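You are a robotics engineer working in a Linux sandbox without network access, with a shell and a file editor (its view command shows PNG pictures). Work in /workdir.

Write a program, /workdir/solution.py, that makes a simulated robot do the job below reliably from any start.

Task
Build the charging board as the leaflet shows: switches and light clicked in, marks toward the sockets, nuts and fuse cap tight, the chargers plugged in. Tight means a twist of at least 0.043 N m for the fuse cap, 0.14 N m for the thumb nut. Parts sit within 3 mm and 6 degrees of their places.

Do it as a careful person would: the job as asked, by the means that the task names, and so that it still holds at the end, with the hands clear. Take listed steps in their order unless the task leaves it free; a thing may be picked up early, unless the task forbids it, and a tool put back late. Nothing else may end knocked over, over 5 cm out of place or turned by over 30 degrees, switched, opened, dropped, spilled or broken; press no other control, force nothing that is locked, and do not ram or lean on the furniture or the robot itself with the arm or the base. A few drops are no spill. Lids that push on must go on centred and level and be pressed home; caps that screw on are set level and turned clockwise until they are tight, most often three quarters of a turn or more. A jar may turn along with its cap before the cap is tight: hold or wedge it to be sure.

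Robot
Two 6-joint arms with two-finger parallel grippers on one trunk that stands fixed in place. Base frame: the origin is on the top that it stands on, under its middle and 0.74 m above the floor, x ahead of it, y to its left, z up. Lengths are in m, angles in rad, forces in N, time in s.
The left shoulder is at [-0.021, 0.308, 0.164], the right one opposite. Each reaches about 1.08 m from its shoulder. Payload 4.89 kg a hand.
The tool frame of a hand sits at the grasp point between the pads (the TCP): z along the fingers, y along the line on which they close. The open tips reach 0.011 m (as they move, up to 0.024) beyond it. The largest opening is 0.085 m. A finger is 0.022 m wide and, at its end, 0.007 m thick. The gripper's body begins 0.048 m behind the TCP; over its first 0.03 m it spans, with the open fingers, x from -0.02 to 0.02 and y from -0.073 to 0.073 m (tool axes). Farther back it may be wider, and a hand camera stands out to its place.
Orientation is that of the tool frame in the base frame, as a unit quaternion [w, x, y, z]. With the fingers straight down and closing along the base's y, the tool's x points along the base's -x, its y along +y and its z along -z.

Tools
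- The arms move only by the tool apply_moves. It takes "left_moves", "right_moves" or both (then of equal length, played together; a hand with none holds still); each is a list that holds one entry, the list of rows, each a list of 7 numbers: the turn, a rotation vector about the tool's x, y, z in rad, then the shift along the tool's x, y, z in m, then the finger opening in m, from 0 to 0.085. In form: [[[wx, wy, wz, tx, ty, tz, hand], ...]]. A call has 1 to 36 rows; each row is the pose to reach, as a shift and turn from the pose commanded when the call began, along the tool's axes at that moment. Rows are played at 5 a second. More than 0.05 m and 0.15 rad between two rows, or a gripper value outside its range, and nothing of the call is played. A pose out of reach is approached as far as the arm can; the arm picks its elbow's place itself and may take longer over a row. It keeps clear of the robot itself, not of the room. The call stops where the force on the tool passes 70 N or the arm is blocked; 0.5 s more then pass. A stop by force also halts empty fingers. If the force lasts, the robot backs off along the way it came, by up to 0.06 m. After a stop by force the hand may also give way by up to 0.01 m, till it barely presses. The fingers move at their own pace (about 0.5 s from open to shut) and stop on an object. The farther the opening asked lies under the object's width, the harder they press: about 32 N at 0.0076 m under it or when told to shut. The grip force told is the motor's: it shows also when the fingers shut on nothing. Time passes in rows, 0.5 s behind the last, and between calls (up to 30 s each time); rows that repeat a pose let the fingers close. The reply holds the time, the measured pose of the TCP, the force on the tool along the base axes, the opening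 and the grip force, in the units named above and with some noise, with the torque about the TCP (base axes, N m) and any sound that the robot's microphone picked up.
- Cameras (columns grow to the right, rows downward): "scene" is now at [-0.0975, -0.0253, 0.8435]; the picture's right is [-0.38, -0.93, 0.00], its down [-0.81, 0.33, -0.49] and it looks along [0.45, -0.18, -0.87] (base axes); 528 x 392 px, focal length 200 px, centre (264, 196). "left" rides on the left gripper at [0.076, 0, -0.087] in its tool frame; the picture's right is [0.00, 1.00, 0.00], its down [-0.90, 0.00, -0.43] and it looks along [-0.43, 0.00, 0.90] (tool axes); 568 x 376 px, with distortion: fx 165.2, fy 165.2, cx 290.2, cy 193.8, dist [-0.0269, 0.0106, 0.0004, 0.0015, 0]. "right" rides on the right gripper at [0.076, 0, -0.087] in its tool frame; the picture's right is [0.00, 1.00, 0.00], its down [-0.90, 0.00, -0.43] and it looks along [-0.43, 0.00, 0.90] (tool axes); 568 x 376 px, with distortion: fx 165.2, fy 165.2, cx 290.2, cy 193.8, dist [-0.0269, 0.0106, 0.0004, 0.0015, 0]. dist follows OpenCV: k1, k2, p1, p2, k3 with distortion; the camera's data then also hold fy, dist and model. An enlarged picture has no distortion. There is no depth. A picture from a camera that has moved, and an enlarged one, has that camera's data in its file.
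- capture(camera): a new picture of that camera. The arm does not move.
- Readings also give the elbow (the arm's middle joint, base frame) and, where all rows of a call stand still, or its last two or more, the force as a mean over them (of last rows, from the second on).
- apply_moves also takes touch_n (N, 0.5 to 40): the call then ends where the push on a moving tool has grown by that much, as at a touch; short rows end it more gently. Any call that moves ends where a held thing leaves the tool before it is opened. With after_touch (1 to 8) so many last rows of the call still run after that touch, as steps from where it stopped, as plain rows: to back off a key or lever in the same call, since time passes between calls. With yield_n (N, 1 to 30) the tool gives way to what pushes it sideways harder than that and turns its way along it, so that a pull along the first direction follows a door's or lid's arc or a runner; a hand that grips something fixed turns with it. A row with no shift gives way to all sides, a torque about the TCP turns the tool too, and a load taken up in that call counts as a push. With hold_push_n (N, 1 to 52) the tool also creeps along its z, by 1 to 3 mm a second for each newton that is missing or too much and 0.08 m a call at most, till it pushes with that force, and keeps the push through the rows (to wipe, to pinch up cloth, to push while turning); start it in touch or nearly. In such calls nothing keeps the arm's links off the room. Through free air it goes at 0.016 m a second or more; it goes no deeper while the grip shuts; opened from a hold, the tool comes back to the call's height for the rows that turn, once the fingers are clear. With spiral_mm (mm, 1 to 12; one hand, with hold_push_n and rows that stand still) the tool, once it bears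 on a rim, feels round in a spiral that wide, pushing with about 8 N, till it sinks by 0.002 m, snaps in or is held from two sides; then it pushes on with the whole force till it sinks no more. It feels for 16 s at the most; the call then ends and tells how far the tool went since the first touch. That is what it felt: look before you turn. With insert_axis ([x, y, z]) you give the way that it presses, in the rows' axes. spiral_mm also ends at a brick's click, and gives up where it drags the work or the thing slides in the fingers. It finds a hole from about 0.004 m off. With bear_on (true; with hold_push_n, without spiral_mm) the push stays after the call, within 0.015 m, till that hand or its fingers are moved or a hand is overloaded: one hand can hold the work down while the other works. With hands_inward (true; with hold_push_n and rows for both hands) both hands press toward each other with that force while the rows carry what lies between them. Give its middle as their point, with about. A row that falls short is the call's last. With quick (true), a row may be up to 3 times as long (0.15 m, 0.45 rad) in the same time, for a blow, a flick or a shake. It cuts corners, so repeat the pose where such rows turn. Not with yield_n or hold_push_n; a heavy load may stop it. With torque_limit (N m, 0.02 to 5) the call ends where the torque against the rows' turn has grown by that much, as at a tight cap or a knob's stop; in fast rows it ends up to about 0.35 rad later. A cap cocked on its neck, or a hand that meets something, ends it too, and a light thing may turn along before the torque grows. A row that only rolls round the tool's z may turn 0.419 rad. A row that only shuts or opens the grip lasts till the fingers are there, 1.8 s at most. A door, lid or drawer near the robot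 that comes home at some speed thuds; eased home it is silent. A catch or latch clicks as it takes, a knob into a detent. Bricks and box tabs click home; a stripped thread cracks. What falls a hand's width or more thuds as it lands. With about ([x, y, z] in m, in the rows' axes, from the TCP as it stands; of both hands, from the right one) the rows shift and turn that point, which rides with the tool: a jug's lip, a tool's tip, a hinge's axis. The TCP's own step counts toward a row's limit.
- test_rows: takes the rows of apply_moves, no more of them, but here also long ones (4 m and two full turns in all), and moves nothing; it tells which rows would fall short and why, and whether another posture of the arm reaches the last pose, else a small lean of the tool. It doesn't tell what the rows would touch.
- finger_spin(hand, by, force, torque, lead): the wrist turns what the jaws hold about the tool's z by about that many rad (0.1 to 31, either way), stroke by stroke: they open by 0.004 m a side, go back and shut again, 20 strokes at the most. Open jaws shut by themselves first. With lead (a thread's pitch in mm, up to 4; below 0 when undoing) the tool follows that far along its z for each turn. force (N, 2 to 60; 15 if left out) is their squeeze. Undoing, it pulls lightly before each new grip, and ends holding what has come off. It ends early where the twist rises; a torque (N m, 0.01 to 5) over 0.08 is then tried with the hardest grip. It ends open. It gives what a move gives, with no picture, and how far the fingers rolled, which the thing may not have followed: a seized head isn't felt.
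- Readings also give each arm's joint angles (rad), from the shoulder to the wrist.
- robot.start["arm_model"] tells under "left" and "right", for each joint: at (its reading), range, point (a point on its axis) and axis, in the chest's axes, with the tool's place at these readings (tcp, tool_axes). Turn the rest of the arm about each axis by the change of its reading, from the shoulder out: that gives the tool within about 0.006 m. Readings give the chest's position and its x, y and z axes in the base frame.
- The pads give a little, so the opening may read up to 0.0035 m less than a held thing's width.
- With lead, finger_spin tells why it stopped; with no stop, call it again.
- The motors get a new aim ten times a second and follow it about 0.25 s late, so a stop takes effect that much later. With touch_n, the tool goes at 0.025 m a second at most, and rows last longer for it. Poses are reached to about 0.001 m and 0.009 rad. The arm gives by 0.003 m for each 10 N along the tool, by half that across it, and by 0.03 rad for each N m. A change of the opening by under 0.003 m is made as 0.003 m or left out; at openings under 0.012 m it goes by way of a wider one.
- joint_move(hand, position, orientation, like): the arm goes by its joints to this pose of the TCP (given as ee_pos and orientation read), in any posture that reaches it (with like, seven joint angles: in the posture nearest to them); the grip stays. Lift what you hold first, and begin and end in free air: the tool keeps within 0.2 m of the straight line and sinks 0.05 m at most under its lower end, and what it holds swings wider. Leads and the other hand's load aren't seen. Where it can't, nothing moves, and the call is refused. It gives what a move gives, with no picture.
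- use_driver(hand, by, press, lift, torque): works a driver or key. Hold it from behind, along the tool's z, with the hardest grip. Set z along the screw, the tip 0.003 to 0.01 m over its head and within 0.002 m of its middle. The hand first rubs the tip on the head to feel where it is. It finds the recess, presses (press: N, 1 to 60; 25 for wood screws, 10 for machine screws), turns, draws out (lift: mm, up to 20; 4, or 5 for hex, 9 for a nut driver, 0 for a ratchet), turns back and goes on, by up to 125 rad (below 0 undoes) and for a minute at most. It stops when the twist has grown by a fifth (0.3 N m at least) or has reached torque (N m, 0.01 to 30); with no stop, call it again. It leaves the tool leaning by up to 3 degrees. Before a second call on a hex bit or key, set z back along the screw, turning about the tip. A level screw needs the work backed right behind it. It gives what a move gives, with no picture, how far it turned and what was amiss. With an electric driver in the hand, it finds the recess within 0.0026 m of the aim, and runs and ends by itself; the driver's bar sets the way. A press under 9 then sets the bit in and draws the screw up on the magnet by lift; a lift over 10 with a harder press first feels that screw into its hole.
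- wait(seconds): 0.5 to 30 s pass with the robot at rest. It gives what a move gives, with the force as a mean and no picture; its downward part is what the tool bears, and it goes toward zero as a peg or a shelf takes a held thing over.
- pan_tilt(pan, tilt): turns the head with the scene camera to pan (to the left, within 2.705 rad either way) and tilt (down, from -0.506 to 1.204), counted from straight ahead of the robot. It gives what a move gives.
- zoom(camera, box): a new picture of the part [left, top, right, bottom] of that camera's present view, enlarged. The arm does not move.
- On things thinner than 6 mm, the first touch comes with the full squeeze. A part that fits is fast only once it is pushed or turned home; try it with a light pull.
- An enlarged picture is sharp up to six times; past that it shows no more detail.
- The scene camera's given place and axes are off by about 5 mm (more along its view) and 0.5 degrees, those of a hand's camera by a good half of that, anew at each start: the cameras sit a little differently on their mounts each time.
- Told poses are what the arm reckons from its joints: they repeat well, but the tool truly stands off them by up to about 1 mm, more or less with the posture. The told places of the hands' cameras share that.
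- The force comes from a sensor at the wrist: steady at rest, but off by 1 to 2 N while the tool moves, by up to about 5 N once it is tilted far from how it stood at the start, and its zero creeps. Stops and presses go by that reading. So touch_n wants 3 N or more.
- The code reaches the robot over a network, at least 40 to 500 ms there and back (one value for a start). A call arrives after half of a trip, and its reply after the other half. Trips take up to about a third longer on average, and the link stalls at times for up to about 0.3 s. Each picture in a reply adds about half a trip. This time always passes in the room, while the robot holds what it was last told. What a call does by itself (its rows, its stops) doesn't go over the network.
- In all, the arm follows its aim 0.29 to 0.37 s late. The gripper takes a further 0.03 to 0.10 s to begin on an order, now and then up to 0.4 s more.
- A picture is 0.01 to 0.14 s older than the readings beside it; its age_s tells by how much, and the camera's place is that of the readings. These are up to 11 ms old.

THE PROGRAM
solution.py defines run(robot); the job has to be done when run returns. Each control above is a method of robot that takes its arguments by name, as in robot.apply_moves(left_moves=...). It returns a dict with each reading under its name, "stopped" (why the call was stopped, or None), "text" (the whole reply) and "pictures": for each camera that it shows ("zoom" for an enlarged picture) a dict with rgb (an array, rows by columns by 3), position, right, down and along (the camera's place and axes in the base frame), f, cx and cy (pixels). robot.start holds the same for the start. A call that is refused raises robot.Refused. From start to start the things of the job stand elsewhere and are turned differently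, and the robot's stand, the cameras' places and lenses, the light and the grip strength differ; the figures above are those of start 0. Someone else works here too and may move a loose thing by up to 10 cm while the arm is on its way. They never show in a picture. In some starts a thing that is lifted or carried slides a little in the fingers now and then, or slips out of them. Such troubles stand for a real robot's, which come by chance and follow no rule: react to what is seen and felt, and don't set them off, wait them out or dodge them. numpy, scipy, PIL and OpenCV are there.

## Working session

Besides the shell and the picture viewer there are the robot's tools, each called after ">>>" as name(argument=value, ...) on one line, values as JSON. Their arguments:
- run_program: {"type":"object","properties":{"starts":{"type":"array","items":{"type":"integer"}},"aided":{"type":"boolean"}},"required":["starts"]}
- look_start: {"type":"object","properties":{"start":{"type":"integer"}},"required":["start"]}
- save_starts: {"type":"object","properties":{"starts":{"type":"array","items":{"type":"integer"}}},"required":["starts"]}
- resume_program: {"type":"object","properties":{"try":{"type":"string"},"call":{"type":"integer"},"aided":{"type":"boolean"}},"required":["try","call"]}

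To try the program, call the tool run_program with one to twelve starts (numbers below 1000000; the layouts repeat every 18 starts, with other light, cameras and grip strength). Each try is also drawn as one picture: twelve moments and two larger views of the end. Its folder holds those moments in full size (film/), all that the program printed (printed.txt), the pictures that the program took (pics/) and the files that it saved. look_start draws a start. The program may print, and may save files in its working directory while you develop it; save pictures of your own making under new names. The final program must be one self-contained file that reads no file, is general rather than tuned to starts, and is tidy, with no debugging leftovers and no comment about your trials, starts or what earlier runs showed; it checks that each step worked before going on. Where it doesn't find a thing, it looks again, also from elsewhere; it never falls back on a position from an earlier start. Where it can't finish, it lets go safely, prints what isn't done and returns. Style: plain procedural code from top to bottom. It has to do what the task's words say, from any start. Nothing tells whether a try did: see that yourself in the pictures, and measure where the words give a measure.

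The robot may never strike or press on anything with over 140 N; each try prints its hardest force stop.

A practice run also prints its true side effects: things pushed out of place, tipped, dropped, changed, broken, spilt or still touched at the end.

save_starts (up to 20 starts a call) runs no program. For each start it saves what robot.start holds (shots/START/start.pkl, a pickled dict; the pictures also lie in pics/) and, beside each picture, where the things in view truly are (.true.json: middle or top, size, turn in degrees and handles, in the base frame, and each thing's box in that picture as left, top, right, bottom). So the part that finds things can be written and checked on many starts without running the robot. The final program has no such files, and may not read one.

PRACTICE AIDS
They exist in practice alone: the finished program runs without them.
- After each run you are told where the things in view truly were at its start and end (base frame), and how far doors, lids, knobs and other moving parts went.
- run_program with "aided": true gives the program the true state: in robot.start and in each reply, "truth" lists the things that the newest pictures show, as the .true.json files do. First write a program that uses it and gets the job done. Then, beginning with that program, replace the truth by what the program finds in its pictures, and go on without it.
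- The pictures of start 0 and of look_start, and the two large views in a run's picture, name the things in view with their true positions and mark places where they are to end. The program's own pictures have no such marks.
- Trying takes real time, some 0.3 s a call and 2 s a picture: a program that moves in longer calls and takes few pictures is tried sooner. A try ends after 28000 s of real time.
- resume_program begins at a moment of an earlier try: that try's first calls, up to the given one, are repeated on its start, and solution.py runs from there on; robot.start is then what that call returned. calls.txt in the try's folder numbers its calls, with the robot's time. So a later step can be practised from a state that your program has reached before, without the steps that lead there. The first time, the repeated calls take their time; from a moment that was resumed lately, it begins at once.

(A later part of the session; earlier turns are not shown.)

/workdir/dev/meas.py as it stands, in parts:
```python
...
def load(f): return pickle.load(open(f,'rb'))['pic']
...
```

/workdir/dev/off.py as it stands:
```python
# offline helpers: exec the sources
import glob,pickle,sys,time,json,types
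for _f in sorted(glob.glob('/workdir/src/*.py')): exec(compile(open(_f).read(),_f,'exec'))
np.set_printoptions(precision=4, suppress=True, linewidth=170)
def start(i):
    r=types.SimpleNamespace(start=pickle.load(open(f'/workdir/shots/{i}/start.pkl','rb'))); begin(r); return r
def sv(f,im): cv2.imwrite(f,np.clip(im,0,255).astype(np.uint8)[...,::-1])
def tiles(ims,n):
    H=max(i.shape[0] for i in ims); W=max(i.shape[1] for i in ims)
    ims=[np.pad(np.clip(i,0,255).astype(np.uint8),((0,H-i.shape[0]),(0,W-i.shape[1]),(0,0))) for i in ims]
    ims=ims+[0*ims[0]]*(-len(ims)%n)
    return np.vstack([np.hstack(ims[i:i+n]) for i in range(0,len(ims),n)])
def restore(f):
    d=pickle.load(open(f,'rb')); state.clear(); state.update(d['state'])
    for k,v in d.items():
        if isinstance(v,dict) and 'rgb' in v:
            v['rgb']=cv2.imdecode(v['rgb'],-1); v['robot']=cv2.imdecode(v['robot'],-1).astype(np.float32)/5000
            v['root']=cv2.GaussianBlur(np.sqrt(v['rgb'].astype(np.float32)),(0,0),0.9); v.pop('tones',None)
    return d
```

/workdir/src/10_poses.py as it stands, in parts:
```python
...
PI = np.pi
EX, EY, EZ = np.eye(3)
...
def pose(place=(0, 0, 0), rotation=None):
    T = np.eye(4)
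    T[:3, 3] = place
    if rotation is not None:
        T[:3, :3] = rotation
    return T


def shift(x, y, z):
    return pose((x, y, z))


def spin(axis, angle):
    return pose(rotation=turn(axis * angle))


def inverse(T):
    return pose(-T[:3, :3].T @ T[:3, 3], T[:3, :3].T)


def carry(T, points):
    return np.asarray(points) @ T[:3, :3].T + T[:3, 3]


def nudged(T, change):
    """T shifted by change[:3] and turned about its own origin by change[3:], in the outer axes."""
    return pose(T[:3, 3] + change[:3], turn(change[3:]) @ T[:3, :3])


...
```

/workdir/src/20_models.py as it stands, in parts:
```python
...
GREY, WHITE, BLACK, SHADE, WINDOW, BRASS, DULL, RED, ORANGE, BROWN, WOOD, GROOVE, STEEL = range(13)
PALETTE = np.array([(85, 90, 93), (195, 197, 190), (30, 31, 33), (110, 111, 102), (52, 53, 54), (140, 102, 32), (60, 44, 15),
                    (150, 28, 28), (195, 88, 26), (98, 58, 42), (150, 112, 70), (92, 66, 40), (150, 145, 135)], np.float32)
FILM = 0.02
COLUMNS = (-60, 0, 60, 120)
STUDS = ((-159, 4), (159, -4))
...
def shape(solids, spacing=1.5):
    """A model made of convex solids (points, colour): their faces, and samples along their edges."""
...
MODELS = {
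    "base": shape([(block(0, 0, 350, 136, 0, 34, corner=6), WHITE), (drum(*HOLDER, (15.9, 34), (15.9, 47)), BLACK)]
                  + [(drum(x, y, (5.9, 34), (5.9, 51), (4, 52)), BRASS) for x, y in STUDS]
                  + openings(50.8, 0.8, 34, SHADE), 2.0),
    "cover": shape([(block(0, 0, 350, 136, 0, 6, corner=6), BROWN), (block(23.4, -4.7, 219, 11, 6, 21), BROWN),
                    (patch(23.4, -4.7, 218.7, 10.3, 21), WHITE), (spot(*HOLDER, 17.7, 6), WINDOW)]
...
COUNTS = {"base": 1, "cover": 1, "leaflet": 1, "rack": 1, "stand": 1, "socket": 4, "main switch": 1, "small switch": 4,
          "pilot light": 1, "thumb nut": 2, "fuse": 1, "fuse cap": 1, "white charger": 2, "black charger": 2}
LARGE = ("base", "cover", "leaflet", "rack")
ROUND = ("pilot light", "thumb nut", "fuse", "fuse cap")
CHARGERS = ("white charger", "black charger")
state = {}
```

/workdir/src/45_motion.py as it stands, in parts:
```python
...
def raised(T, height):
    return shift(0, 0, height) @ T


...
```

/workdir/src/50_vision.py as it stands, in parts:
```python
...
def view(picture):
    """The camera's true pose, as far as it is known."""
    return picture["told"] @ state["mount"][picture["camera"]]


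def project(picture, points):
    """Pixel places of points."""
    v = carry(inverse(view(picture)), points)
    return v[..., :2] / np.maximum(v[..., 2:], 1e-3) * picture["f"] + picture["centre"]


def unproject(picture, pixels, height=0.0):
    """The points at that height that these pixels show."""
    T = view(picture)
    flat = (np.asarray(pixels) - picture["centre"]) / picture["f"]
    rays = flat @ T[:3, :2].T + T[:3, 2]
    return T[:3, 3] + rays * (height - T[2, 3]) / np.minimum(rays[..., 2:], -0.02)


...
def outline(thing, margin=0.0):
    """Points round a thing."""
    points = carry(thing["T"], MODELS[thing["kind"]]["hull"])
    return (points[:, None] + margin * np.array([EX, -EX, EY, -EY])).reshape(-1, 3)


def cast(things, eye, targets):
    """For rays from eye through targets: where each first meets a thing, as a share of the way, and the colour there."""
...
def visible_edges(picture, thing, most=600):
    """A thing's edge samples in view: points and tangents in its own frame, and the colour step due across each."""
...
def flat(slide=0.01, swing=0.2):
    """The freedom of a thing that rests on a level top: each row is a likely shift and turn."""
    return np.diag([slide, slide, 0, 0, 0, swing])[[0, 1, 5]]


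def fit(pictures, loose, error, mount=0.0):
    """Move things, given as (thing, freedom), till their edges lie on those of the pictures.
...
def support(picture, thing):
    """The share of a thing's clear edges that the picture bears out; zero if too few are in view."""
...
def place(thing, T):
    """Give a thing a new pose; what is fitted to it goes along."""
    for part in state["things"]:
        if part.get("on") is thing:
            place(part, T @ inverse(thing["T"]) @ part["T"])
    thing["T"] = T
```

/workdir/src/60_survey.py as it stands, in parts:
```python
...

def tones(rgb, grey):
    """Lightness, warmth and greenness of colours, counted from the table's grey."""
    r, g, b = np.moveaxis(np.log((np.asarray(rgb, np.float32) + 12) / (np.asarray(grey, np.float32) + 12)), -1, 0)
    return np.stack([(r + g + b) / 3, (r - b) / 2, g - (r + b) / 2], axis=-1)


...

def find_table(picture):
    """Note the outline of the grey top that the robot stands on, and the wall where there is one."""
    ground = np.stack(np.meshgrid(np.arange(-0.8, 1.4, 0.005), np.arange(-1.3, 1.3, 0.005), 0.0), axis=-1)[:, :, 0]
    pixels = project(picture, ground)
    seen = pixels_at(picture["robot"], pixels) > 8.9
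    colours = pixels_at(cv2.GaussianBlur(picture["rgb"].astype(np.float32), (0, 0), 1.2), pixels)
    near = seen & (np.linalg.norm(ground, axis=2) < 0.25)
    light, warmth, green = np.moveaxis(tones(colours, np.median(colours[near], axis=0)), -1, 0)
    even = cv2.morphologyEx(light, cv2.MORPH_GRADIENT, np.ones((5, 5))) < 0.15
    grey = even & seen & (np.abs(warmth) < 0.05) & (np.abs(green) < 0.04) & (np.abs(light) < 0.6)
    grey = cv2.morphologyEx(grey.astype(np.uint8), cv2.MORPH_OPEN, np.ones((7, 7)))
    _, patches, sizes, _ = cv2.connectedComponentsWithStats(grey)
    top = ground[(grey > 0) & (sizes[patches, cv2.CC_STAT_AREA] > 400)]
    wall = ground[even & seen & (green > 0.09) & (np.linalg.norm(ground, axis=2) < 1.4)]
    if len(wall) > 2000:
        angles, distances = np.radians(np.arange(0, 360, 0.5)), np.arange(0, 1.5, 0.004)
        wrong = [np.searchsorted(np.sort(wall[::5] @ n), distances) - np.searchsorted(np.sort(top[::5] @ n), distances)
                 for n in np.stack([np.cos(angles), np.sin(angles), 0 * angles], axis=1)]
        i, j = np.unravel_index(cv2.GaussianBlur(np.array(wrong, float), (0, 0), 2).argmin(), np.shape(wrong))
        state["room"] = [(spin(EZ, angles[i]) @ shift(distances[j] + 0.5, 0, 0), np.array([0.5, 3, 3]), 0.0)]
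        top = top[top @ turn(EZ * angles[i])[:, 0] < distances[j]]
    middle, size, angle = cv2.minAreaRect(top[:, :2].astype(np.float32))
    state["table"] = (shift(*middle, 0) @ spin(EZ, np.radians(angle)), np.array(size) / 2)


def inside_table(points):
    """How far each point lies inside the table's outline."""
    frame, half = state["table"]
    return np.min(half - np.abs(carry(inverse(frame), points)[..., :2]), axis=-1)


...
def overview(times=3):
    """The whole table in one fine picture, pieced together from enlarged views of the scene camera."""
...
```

View /workdir/tmp/a.png

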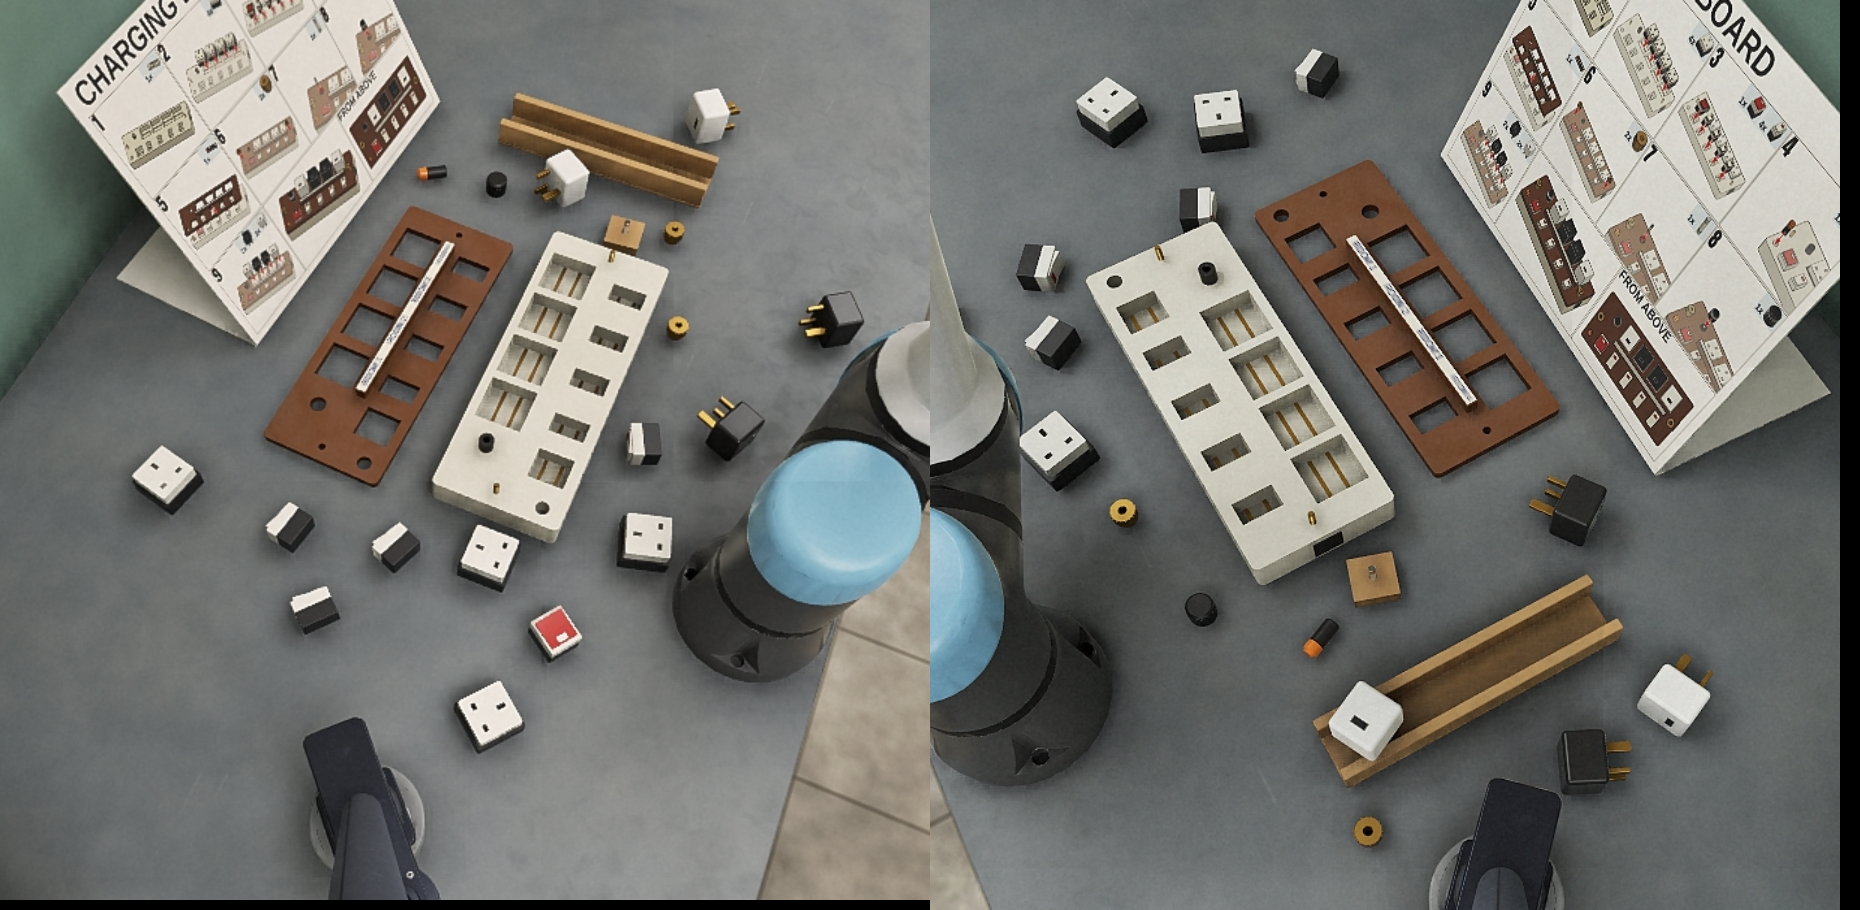

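```bash
cd /workdir; cat > src/55_finding.py <<'E'


# ---------------------------------------------------------------- finding things by their colours

def tones(rgb, grey):
    """Lightness, warmth and greenness of colours, counted from the table's grey."""
    r, g, b = np.moveaxis(np.log((np.asarray(rgb, np.float32) + 12) / (np.asarray(grey, np.float32) + 12)), -1, 0)
    return np.stack([(r + g + b) / 3, (r - b) / 2, g - (r + b) / 2], axis=-1)


def pixels_at(image, pixels, outside=0):
    pixels = pixels.astype(np.float32)
    return cv2.remap(image, pixels[..., 0], pixels[..., 1], cv2.INTER_LINEAR, borderValue=outside)


def grid(columns, rows):
    return np.stack(np.meshgrid(columns, rows), axis=-1)


def expected(picture, things, pixels):
    """The colours that these things would give the pixels."""
    return cast(things, view(picture)[:3, 3], unproject(picture, pixels.reshape(-1, 2), -0.01))[1].reshape(pixels.shape[:-1])


def even_out(picture):
    """Give a picture its tones, freed of the light's strength and colour."""
    height, width = picture["rgb"].shape[:2]
    pixels = grid(np.arange(4, width, 8), np.arange(4, height, 8))
    colours = expected(picture, state["things"], pixels)
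    ground = unproject(picture, pixels)
    greys = (pixels_at(cv2.blur(picture["rgb"].astype(np.float32), (5, 5)), pixels) + 12) * (PALETTE[GREY] + 12) / (PALETTE[colours] + 12) - 12
    usable = (pixels_at(picture["robot"], pixels) > 8.9) & (inside_table(ground) > 0) & np.isin(colours, (GREY, WHITE, BROWN))
    bare = usable & (colours == GREY)
    usual = np.median(greys[bare if bare.sum() > 150 else usable if usable.any() else ...].reshape(-1, 3), axis=0)
    spread = 0.06 * picture["f"] / view(picture)[2, 3] / 8
    field = usual
    for tolerance in (0.5, 0.2):
        weights = (usable * np.where(bare, 1, 0.05) * np.exp(-np.sum((tones(greys, field) / (tolerance, 0.07, 0.05)) ** 2, axis=2)))[..., None]
        sums = cv2.GaussianBlur(np.dstack([greys * weights, weights]), (0, 0), spread)
        field = (sums[..., :3] + 0.003 * usual) / (sums[..., 3:] + 0.003)
    picture["tones"] = tones(picture["rgb"], cv2.resize(field, (width, height)))


def likeness(seen):
    """How well tones answer to each colour of the palette, from 0 down to -4; shade may darken them."""
    due = tones(PALETTE, PALETTE[GREY])
    off = seen[..., None, :] - due
    light = off[..., 0] / np.where(off[..., 0] > 0, BRIGHTER, DARKER)
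    hue = off[..., 1:] / ((0.055, 0.045) + 0.3 * np.abs(due[:, 1:]) + 0.04 * (due[:, :1] < -0.5))
    return -np.minimum((light ** 2 + np.sum(hue ** 2, axis=-1)) / 2, 4)


def gains(picture, pixels, step, things, height):
    """At each of these pixels, step apart: how much better each colour would explain it than the things do.

    Also whether the pixel tells anything; what is sought stands on the table and is at most of this height.
    """
    if "tones" not in picture:
        even_out(picture)
    fits = likeness(pixels_at(cv2.blur(picture["tones"], (int(step) | 1,) * 2), pixels))
    gain = fits - np.take_along_axis(fits, expected(picture, things, pixels)[..., None], axis=2)
    over_table = np.maximum(inside_table(unproject(picture, pixels)), inside_table(unproject(picture, pixels, height))) > -0.02
    seen = pixels_at(picture["robot"], pixels) > 8.9
    return (np.where(over_table[..., None], gain, -0.5) * seen[..., None]).astype(np.float32), seen


def middle_of(thing):
    return carry(thing["T"], MODELS[thing["kind"]]["middle"])


def slid_to(picture, thing, pixel):
    """The thing slid on its level till its middle shows at the pixel."""
    middle = middle_of(thing)
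    return dict(thing, T=shift(*unproject(picture, pixel, middle[2]) - middle) @ thing["T"])


def locate(picture, pixel, guesses, span, others, cells=14):
    """The guess that explains the picture best when its middle shows within span of the pixel.

    Its score is the gain times the area, its fill the mean gain, and seen the share of it that is in view.
    """
    guesses = [slid_to(picture, guess, pixel) for guess in guesses]
    scale = picture["f"] / np.linalg.norm(middle_of(guesses[0]) - view(picture)[:3, 3])
    extents = [np.abs(project(picture, outline(guess)) - pixel).max() for guess in guesses]
    step = max(max(extents) / cells, 1.0)
    play_ = int(span * scale / step + 0.5)
    steps = np.arange(-cells - play_, cells + play_ + 1) * step
    pixels = pixel + grid(steps, steps)
    gain, seen = gains(picture, pixels, step, others, max(outline(guess)[:, 2].max() for guess in guesses))
    best = {"score": -np.inf}
    for guess, extent in zip(guesses, extents):
        spare = max(cells - int(extent / step) - 1, 0)
        wide, narrow = (slice(k, len(steps) - k) for k in (spare, spare + play_))
        colours = expected(picture, [guess], pixels[narrow, narrow])
        scores = np.zeros((2 * play_ + 1,) * 2, np.float32)
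        for colour in set(np.unique(colours)) - {GREY}:
            scores += cv2.matchTemplate(gain[wide, wide, colour], np.float32(colours == colour), cv2.TM_CCORR)
        row, column = np.unravel_index(scores.argmax(), scores.shape)
        if scores.max() * (step / scale) ** 2 > best["score"]:
            shown = seen[wide, wide][row:row + len(colours), column:column + len(colours)][colours != GREY]
            best = slid_to(picture, guess, pixel + (np.array([column, row]) - play_) * step)
            best.update(score=scores.max() * (step / scale) ** 2, fill=scores.max() / max(shown.sum(), 1), seen=shown.sum() / max(len(shown), 1))
    return best


def rested(kind, T, top=0.0):
    """The pose T lowered or raised till the thing rests at the height top."""
    return raised(T, top - carry(T, MODELS[kind]["hull"])[:, 2].min())


def guesses_for(kind, tops=(0.0,)):
    """The ways in which such a thing may rest on tops of these heights."""
    lies = [np.eye(4)]
    if kind not in LARGE + ("stand",):
        lies += [spin(EY, PI), spin(EY, PI / 2)] + ([] if kind in ROUND else [spin(EY, -PI / 2), spin(EX, PI / 2), spin(EX, -PI / 2)])
    poses = [rested(kind, T, top) for T in lies for top in tops]
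    if kind in CHARGERS:
        poses.append(shift(0, 0, RACK_TOP))
    yaws = np.linspace(0, 2 * PI, 48 if kind in LARGE else 16, endpoint=False)
    return [{"kind": kind, "T": spin(EZ, yaw) @ T} for T in poses for yaw in (yaws[:1] if kind in ROUND and abs(T[2, 2]) > 0.9 else yaws)]


def twins(thing):
    """The poses in which a thing would show about the same outline."""
    kind, T = thing["kind"], thing["T"]
    if kind in ROUND:
        turns = [np.eye(4), spin(EY, PI)]
    else:
        quarters = (0,) if kind in ("leaflet", "rack", "stand") else (0, 2) if kind in LARGE + ("small switch",) else range(4)
        turns = [spin(EZ, k * PI / 2) for k in quarters]
    about, lowest = pose(MODELS[kind]["middle"]), outline(thing)[:, 2].min()
    return [rested(kind, T @ about @ change @ inverse(about), lowest) for change in turns]


def pin_down(picture, thing, error):
    """Fit a resting thing to the picture, and tell it from the poses that look much the same."""
    others = [o for o in state["things"] if o is not thing]
    fit([picture], [(thing, flat())], error)
    results = []
    for T in twins(thing):
        place(thing, T)
        fit([picture], [(thing, flat())], 0.002)
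        found = locate(picture, project(picture, middle_of(thing)), [thing], 0, others, 40)
        results.append((found["fill"] + 2 * support(picture, thing), thing["T"]))
    place(thing, max(results, key=lambda result: result[0])[1])


def of_kind(kind):
    return [thing for thing in state["things"] if thing["kind"] == kind]


def forget(thing):
    state["things"] = [o for o in state["things"] if o is not thing]


def discover(picture, kinds, tries):
    """Explain what is new in the picture by such things of these kinds as are missing."""
    size = max(MODELS[kind]["radius"] for kind in kinds)
    step = max(size / 16 * picture["f"] / view(picture)[2, 3], 2)
    pixels = grid(*(np.arange(0, n, step) for n in picture["rgb"].shape[1::-1]))
    fresh = np.ones(pixels.shape[:2], np.uint8)
    gain = None
    while tries:
        missing = [kind for kind in kinds if len(of_kind(kind)) < COUNTS[kind]]
        if not missing:
            return
        if gain is None:
            gain = gains(picture, pixels, step, state["things"], size)[0]
        colours = [colour for kind in missing for colour in MODELS[kind]["colours"][:1 if kind in LARGE else None]]
        news = cv2.GaussianBlur(gain[..., colours].max(2), (0, 0), 5 if kinds[0] in LARGE else 2) * fresh
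        row, column = np.unravel_index(news.argmax(), news.shape)
        if news.max() < 0.5:
            return
        pixel = pixels[row, column]
        tops = [0.0] + [top for top in board_tops() if on_board(unproject(picture, pixel, top + 0.01))]
        found = locate(picture, pixel, [guess for kind in missing for guess in guesses_for(kind, tops)], 0.7 * size, state["things"])
        near = [dict(found, T=nudged(found["T"], (0, 0, 0, 0, 0, yaw))) for yaw in np.linspace(-0.2, 0.2, 7)]
        found = locate(picture, project(picture, middle_of(found)), near, 0.15 * size, state["things"], 20)
        state["things"].append(found)
        if found["fill"] > 0.7 and found["seen"] > 0.3:
            pin_down(picture, found, 0.1 * MODELS[found["kind"]]["radius"] + 0.001)
        if found["fill"] > 0.7 and found["seen"] > 0.3 and support(picture, found) > 0.5:
            gain = None
        else:
            forget(found)
            cv2.circle(fresh, (int(column), int(row)), 6, 0, -1)
            tries -= 1


def board_tops():
    """The height of the board's top, once there is a board."""
    return [0.04 if any("on" in cover for cover in of_kind("cover")) else 0.034] * len(of_kind("base"))


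def on_board(point):
    return np.all(np.abs(carry(inverse(of_kind("base")[0]["T"]), point)[:2]) < (0.175, 0.068))
E
python - <<'E'
s=open('/workdir/src/60_survey.py').read()
a=s.index('def tones(');b=s.index('def find_table')
s=s[:a]+s[b:]
open('/workdir/src/60_survey.py','w').write(s)
s=open('/workdir/src/20_models.py').read()
s=s.replace('FILM = 0.02\n','''BRIGHTER = np.array([0.16, 0.3, 0.28, 0.25, 0.4, 0.4, 0.4, 0.4, 0.3, 0.3, 0.3, 0.3, 0.5])
DARKER = np.array([0.25, 0.3, 0.6, 0.4, 0.4, 0.45, 0.4, 0.4, 0.4, 0.4, 0.4, 0.4, 0.4])
FILM = 0.02
RACK_TOP = 0.0285
''')
open('/workdir/src/20_models.py','w').write(s)
s=open('/workdir/src/50_vision.py').read()
s=s.replace('''    return (points[:, None] + margin * np.array([EX, -EX, EY, -EY])).reshape(-1, 3)''','''    return (points[:, None] + margin * np.array([EX, -EX, EY, -EY])).reshape(-1, 3) if margin else points''')
open('/workdir/src/50_vision.py','w').write(s)
E
cat >> dev/off.py <<'E'
def draw(p,things=None,scale=1,label=True):
    im=cv2.resize(np.clip(p['rgb'],0,255).astype(np.uint8),None,fx=scale,fy=scale,interpolation=cv2.INTER_CUBIC)
    for t in (state['things'] if things is None else things):
        P,Tn,st=visible_edges(p,t,most=1500)
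        if not len(P): continue
        for (u,v),s in zip(project(p,carry(t['T'],P)),st):
            cv2.circle(im,(int(round((u+.5)*scale-.5)),int(round((v+.5)*scale-.5))),0,(0,255,0) if np.linalg.norm(s)>1.5 else (255,0,255),-1)
        if label:
            u,v=project(p,middle_of(t))*scale
            cv2.putText(im,t['kind'][:7],(int(u)-15,int(v)+int(32*scale)),0,0.4,(255,255,0))
    return im
NAMES={'charging board base':'base','socket module':'socket','board cover':'cover','phone charger':'charger'}
def true_things(i):
    seen={}
    for f in glob.glob(f'/workdir/shots/{i%18}/pics/*.true.json'):
        for t in json.load(open(f))['things']: seen[(t['name'],tuple(t['centre']))]=t
    return list(seen.values())
E
cat > tmp/t3.py <<'E'
exec(open('/workdir/dev/off.py').read())
ims=[]
for f in sys.argv[1:]:
    d=restore(f); p=d['picture']
    if not isinstance(state['table'],tuple):
        m,s,a=cv2.minAreaRect(state['table']); state['table']=(shift(*m,0)@spin(EZ,np.radians(a)),np.array(s)/2)
    t=time.time()
    for k in ('leaflet','cover','base','rack'):
        p.pop('tones',None); discover(p,[k],3)
    t1=time.time(); p.pop('tones',None)
    discover(p,[k for k in COUNTS if k not in LARGE+('fuse',)],8)
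    print(f,'%.1f %.1f'%(t1-t,time.time()-t1),'missing',{k:COUNTS[k]-len(of_kind(k)) for k in COUNTS if len(of_kind(k))<COUNTS[k] and k!='fuse'})
    tr=true_things(int(f.split('_start')[1].split('/')[0]))
    for t in state['things']:
        c=[x for x in tr if NAMES.get(x['name'],x['name']) in t['kind']]
        x=min(c,key=lambda x:np.linalg.norm(x['centre']-middle_of(t))) if c else None
        R=t['T'][:3,:3]; yaw=np.degrees(np.arctan2(R[1,0],R[0,0]) if abs(R[2,2])>.9 else np.arctan2(-R[1,2],-R[0,2]))
        if '-v' in sys.argv[0:1] or len(sys.argv)<3: print('  %-14s'%t['kind'],middle_of(t),'up',R[2].round().astype(int),'score %.1f fill %.2f seen %.2f sup %.2f'%(t['score']*1e4,t['fill'],t['seen'],support(p,t)), '' if x is None else 'err %s dyaw %.0f'%(((middle_of(t)-x['centre'])*1e3).round(),(yaw-x['yaw']+180)%360-180))
    uv=np.vstack([project(p,outline(t)) for t in state['things'] if t['kind']!='leaflet']); lo=np.maximum(uv.min(0)-70,0).astype(int); hi=(uv.max(0)+70).astype(int)
    ims.append(draw(p)[lo[1]:hi[1],lo[0]:hi[0]])
sv('/workdir/tmp/a.png',tiles(ims,3) if len(ims)>1 else cv2.resize(ims[0],None,fx=2,fy=2))
E
python tmp/t3.py runs/010_start0/overview.pkl
```

```text
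runs/010_start0/overview.pkl 0.7 5.9 missing {'base': 1, 'cover': 1, 'leaflet': 1, 'rack': 1, 'stand': 1, 'socket': 4, 'main switch': 1, 'small switch': 4, 'pilot light': 1, 'thumb nut': 2, 'fuse cap': 1, 'white charger': 2, 'black charger': 2}Traceback (most recent call last):
  File "/workdir/tmp/t3.py", line 19, in <module>
    uv=np.vstack([project(p,outline(t)) for t in state['things'] if t['kind']!='leaflet']); lo=np.maximum(uv.min(0)-70,0).astype(int); hi=(uv.max(0)+70).astype(int)
    return _nx.concatenate(arrs, 0, dtype=dtype, casting=casting)
           ~~~~~~~~~~~~~~~^^^^^^^^^^^^^^^^^^^^^^^^^^^^^^^^^^^^^^^
ValueError: need at least one array to concatenate
```

View /workdir/tmp/a.png

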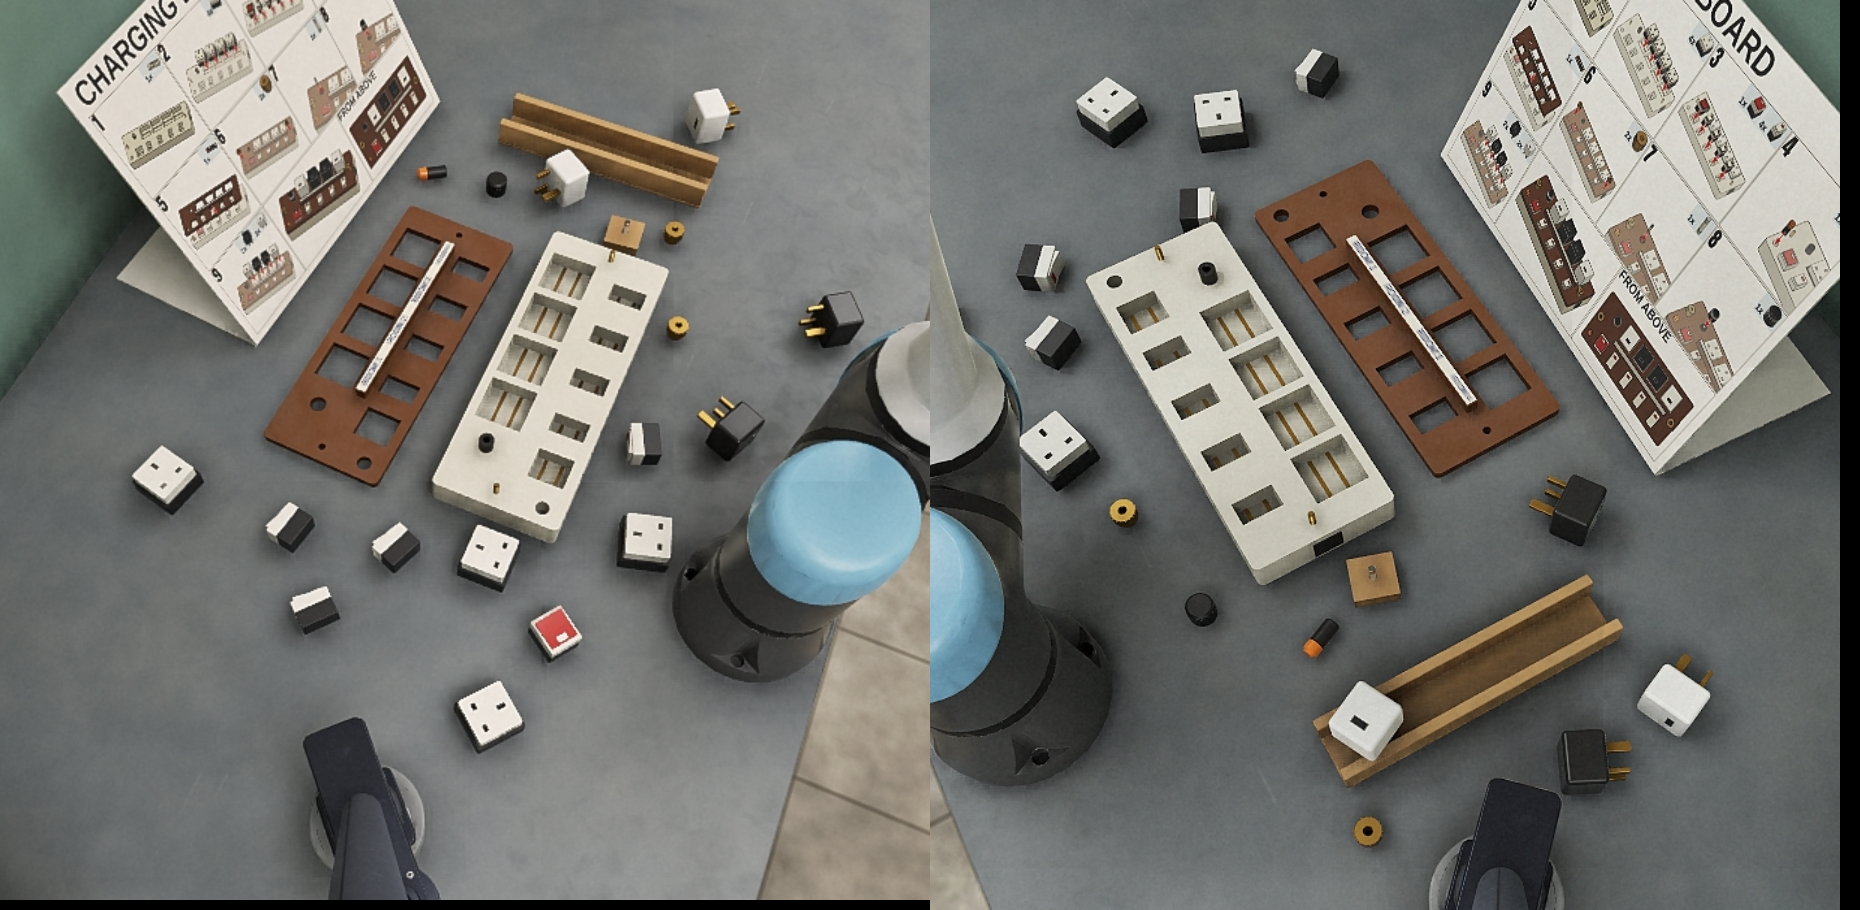

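```bash
cd /workdir; cat > tmp/t4.py <<'E'
exec(open('/workdir/dev/off.py').read())
d=restore('/workdir/runs/010_start0/overview.pkl'); p=d['picture']
m,s,a=cv2.minAreaRect(state['table']); state['table']=(shift(*m,0)@spin(EZ,np.radians(a)),np.array(s)/2)
even_out(p)
L=likeness(p['tones'][::2,::2])
_forget=forget
def forget(t): print(t['kind'],middle_of(t),t['score'],t['fill'],t['seen'],support(p,t)); _forget(t)
discover(p,['base'],3)
sv('/workdir/tmp/a.png',tiles([PALETTE[L.argmax(2)],p['tones'][::2,::2]*(120,400,400)+128],2))
E
python tmp/t4.py
```

```text
(no output)
```

View /workdir/tmp/a.png

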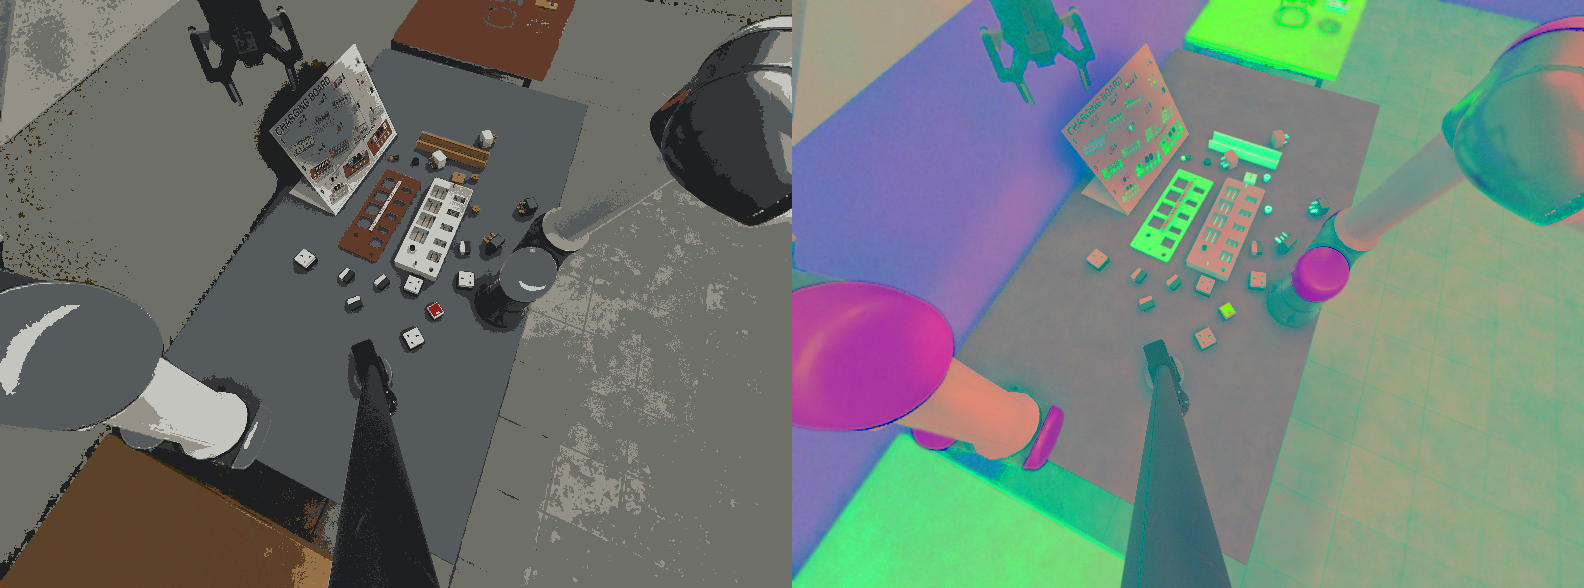

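```bash
cd /workdir; python - <<'E'
s=open('/workdir/src/55_finding.py').read()
a=s.index('    ground = unproject(picture, pixels)\n');b=s.index('def likeness')
s=s[:a]+'''    greys = np.log((pixels_at(cv2.blur(picture["rgb"].astype(np.float32), (5, 5)), pixels) + 12) / (PALETTE[colours] + 12))
    usable = (pixels_at(picture["robot"], pixels) > 8.9) & (inside_table(unproject(picture, pixels)) > 0)
    trust = usable * np.select([colours == GREY, colours == WHITE, colours == BROWN], [1, 0.1, 0.03]) + 1e-6
    x, y = np.moveaxis(pixels / width - 0.5, -1, 0)
    terms = np.stack([1 + 0 * x, x, y, x * x, x * y, y * y], axis=-1)
    field = np.median(greys[trust >= np.sort(trust, axis=None)[-150]], axis=0)
    for tolerance in (0.3, 0.2, 0.15):
        weighted = terms * (trust / (1 + np.sum(((greys - field) / tolerance) ** 2, axis=2)) ** 3)[..., None]
        stiffness = np.diag([0, 1, 1, 1, 1, 1]) * (0.001 * weighted[..., 0].sum() + 0.2)
        field = terms @ np.linalg.solve(np.tensordot(weighted, terms, ((0, 1), (0, 1))) + stiffness, np.tensordot(weighted, greys, ((0, 1), (0, 1))))
    picture["tones"] = tones(picture["rgb"], cv2.resize(np.exp(field) * (PALETTE[GREY] + 12) - 12, (width, height)))


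'''+s[b:]
open('/workdir/src/55_finding.py','w').write(s)
E
cat >> tmp/t4.py <<'E'
print(state['things'])
step=8; pixels = grid(*(np.arange(0, n, step) for n in p["rgb"].shape[1::-1]))
g,seen=gains(p,pixels,step,[],0.19); print(g.max((0,1)),seen.mean(), state['table'], p['robot'].max())
E
python tmp/t4.py
```

```text
base [ 0.9258 -0.1961  0.026 ] 0.18595450185472684 3.0549864073057433 1.0 0.229126213592233
base [ 0.9272 -0.1972  0.026 ] 0.18785381596881337 3.0600173181767087 1.0 0.23106796116504855
base [ 0.9068 -0.1715  0.026 ] 0.1866820878394109 3.056420153304533 1.0 0.2524271844660194
[]
[0.     3.8839 3.9935 3.7349 3.7681 3.0109 3.3974 2.4087 2.6938 3.8876 3.8705 3.9589 3.9959] 0.7496048924620353 (array([[ 0.7071, -0.7071,  0.    ,  0.4288],
       [ 0.7071,  0.7071,  0.    , -0.2763],
       [ 0.    ,  0.    ,  1.    ,  0.    ],
       [ 0.    ,  0.    ,  0.    ,  1.    ]]), array([0.4543, 0.7778])) 9.0
```

```bash
cd /workdir; sed -i 's/^ims=\[\]$/ims=[]\n_forget=forget\ndef forget(t):\n    print("   rejected",t["kind"],middle_of(t),"score %.1f fill %.2f seen %.2f sup %.2f"%(t["score"]*1e4,t["fill"],t["seen"],support(p,t))); _forget(t)/' tmp/t3.py; python tmp/t3.py runs/010_start0/overview.pkl
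```

```text
   rejected cover [ 1.5659 -0.8226  0.0105] score -144.4 fill -0.50 seen 0.51 sup 0.00
   rejected cover [ 1.1056 -0.814   0.0105] score -110.3 fill -0.20 seen 1.00 sup 0.19
   rejected cover [ 1.0026 -0.9136  0.0105] score -74.3 fill -0.13 seen 1.00 sup 0.10
   rejected rack [ 0.4075 -0.3751  0.0142] score 105.8 fill 0.76 seen 1.00 sup 0.32
   rejected white charger [ 0.282  -0.207   0.0344] score 87.5 fill 3.54 seen 1.00 sup 0.40
   rejected white charger [ 0.2604 -0.2344  0.0344] score 87.6 fill 3.52 seen 1.00 sup 0.17
   rejected white charger [ 0.2606 -0.2348  0.0344] score 88.6 fill 3.55 seen 1.00 sup 0.16
   rejected white charger [ 0.2592 -0.2342  0.0344] score 88.2 fill 3.51 seen 1.00 sup 0.17
   rejected white charger [ 0.2587 -0.2347  0.0344] score 88.3 fill 3.52 seen 1.00 sup 0.19
   rejected white charger [ 0.3243 -0.3285  0.0344] score 80.0 fill 2.95 seen 1.00 sup 0.22
   rejected white charger [ 0.2724 -0.2518  0.0344] score 86.9 fill 3.51 seen 1.00 sup 0.25
   rejected white charger [ 0.4048 -0.4107  0.0344] score 84.9 fill 2.83 seen 1.00 sup 0.22
runs/010_start0/overview.pkl 0.9 5.9 missing {'base': 1, 'cover': 1, 'rack': 1, 'stand': 1, 'socket': 4, 'main switch': 1, 'small switch': 4, 'pilot light': 1, 'thumb nut': 2, 'fuse cap': 1, 'white charger': 2, 'black charger': 2}
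  leaflet        [ 0.7224 -0.1799  0.1311] up [0 0 1] score 3972.2 fill 2.57 seen 1.00 sup 0.80 Traceback (most recent call last):
  File "/workdir/tmp/t3.py", line 22, in <module>
    uv=np.vstack([project(p,outline(t)) for t in state['things'] if t['kind']!='leaflet']); lo=np.maximum(uv.min(0)-70,0).astype(int); hi=(uv.max(0)+70).astype(int)
    return _nx.concatenate(arrs, 0, dtype=dtype, casting=casting)
           ~~~~~~~~~~~~~~~^^^^^^^^^^^^^^^^^^^^^^^^^^^^^^^^^^^^^^^
ValueError: need at least one array to concatenate
```

```bash
cd /workdir; python - <<'E'
s=open('/workdir/src/55_finding.py').read()
s=s.replace('cv2.GaussianBlur(gain[..., colours].max(2), (0, 0)','cv2.GaussianBlur(gain[..., colours].max(2, initial=0), (0, 0)')
s=s.replace('gain = gains(picture, pixels, step, state["things"], size)[0]','gain = gains(picture, pixels, step, state["things"], max(MODELS[kind]["hull"][:, 2].max() for kind in kinds))[0]')
open('/workdir/src/55_finding.py','w').write(s)
E
python tmp/t3.py runs/010_start0/overview.pkl
```

```text
   rejected black charger [0.7032 0.0237 0.0344] score 111.8 fill 3.01 seen 1.00 sup 0.37
   rejected black charger [ 0.2039 -0.4452  0.0344] score 62.8 fill 2.22 seen 1.00 sup 0.33
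   rejected black charger [0.703  0.024  0.0344] score 112.9 fill 3.07 seen 1.00 sup 0.35
   rejected main switch [ 0.8553 -0.9803  0.017 ] score 49.8 fill 1.38 seen 1.00 sup 0.34
   rejected black charger [0.703  0.024  0.0344] score 112.6 fill 3.07 seen 1.00 sup 0.36
   rejected black charger [ 1.2699 -0.5804  0.021 ] score 91.3 fill 1.64 seen 1.00 sup 0.34
   rejected black charger [ 0.2886 -0.6206  0.0281] score 50.3 fill 1.67 seen 0.90 sup 0.47
   rejected black charger [ 0.2073 -0.45    0.0281] score 63.9 fill 2.24 seen 1.00 sup 0.33
runs/010_start0/overview.pkl 1.0 15.0 missing {'main switch': 1, 'small switch': 2, 'pilot light': 1, 'thumb nut': 2, 'black charger': 2}
  leaflet        [ 0.7224 -0.1799  0.1311] up [0 0 1] score 3996.2 fill 2.59 seen 1.00 sup 0.80 
  cover          [ 0.4824 -0.2079  0.0105] up [0 0 1] score 1064.6 fill 2.45 seen 1.00 sup 1.00 err [-6. -3. -0.] dyaw -1
  base           [ 0.3578 -0.344   0.026 ] up [0 0 1] score 1147.6 fill 2.45 seen 1.00 sup 0.95 err [-7.  0.  0.] dyaw -1
  rack           [ 0.6351 -0.5361  0.0142] up [0 0 1] score 549.2 fill 2.68 seen 1.00 sup 0.81 
  socket         [0.3987 0.073  0.015 ] up [0 0 1] score 109.2 fill 3.29 seen 1.00 sup 0.99 err [-2. -4.  0.] dyaw -1
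  stand          [ 0.5123 -0.5049  0.0062] up [0 0 1] score 57.6 fill 2.87 seen 1.00 sup 1.00 
  socket         [ 0.0492 -0.1359  0.015 ] up [0 0 1] score 86.0 fill 3.10 seen 1.00 sup 0.99 err [-3.  2.  0.] dyaw -1
  socket         [ 0.1952 -0.1986  0.015 ] up [0 0 1] score 81.2 fill 2.91 seen 1.00 sup 1.00 err [-5.  0.  0.] dyaw -1
  white charger  [ 0.6012 -0.4598  0.021 ] up [1 0 0] score 48.2 fill 1.38 seen 1.00 sup 0.91 
  white charger  [ 0.6258 -0.6828  0.021 ] up [1 0 0] score 35.3 fill 0.86 seen 1.00 sup 0.88 
  socket         [ 0.1524 -0.3493  0.015 ] up [0 0 1] score 85.5 fill 2.79 seen 1.00 sup 0.96 err [-6.  3.  0.] dyaw -1
  small switch   [ 0.3023 -0.0263  0.011 ] up [1 0 0] score 45.9 fill 2.92 seen 1.00 sup 0.96 err [-3. -2.  0.] dyaw 155
  fuse cap       [ 0.6364 -0.3972  0.0095] up [0 0 1] score 24.1 fill 3.12 seen 1.00 sup 0.97 err [-11.  -3.  -1.] dyaw -40
  small switch   [ 0.2099 -0.0205  0.011 ] up [1 0 0] score 44.1 fill 3.03 seen 1.00 sup 0.97 err [-2. -1.  0.] dyaw 154
```

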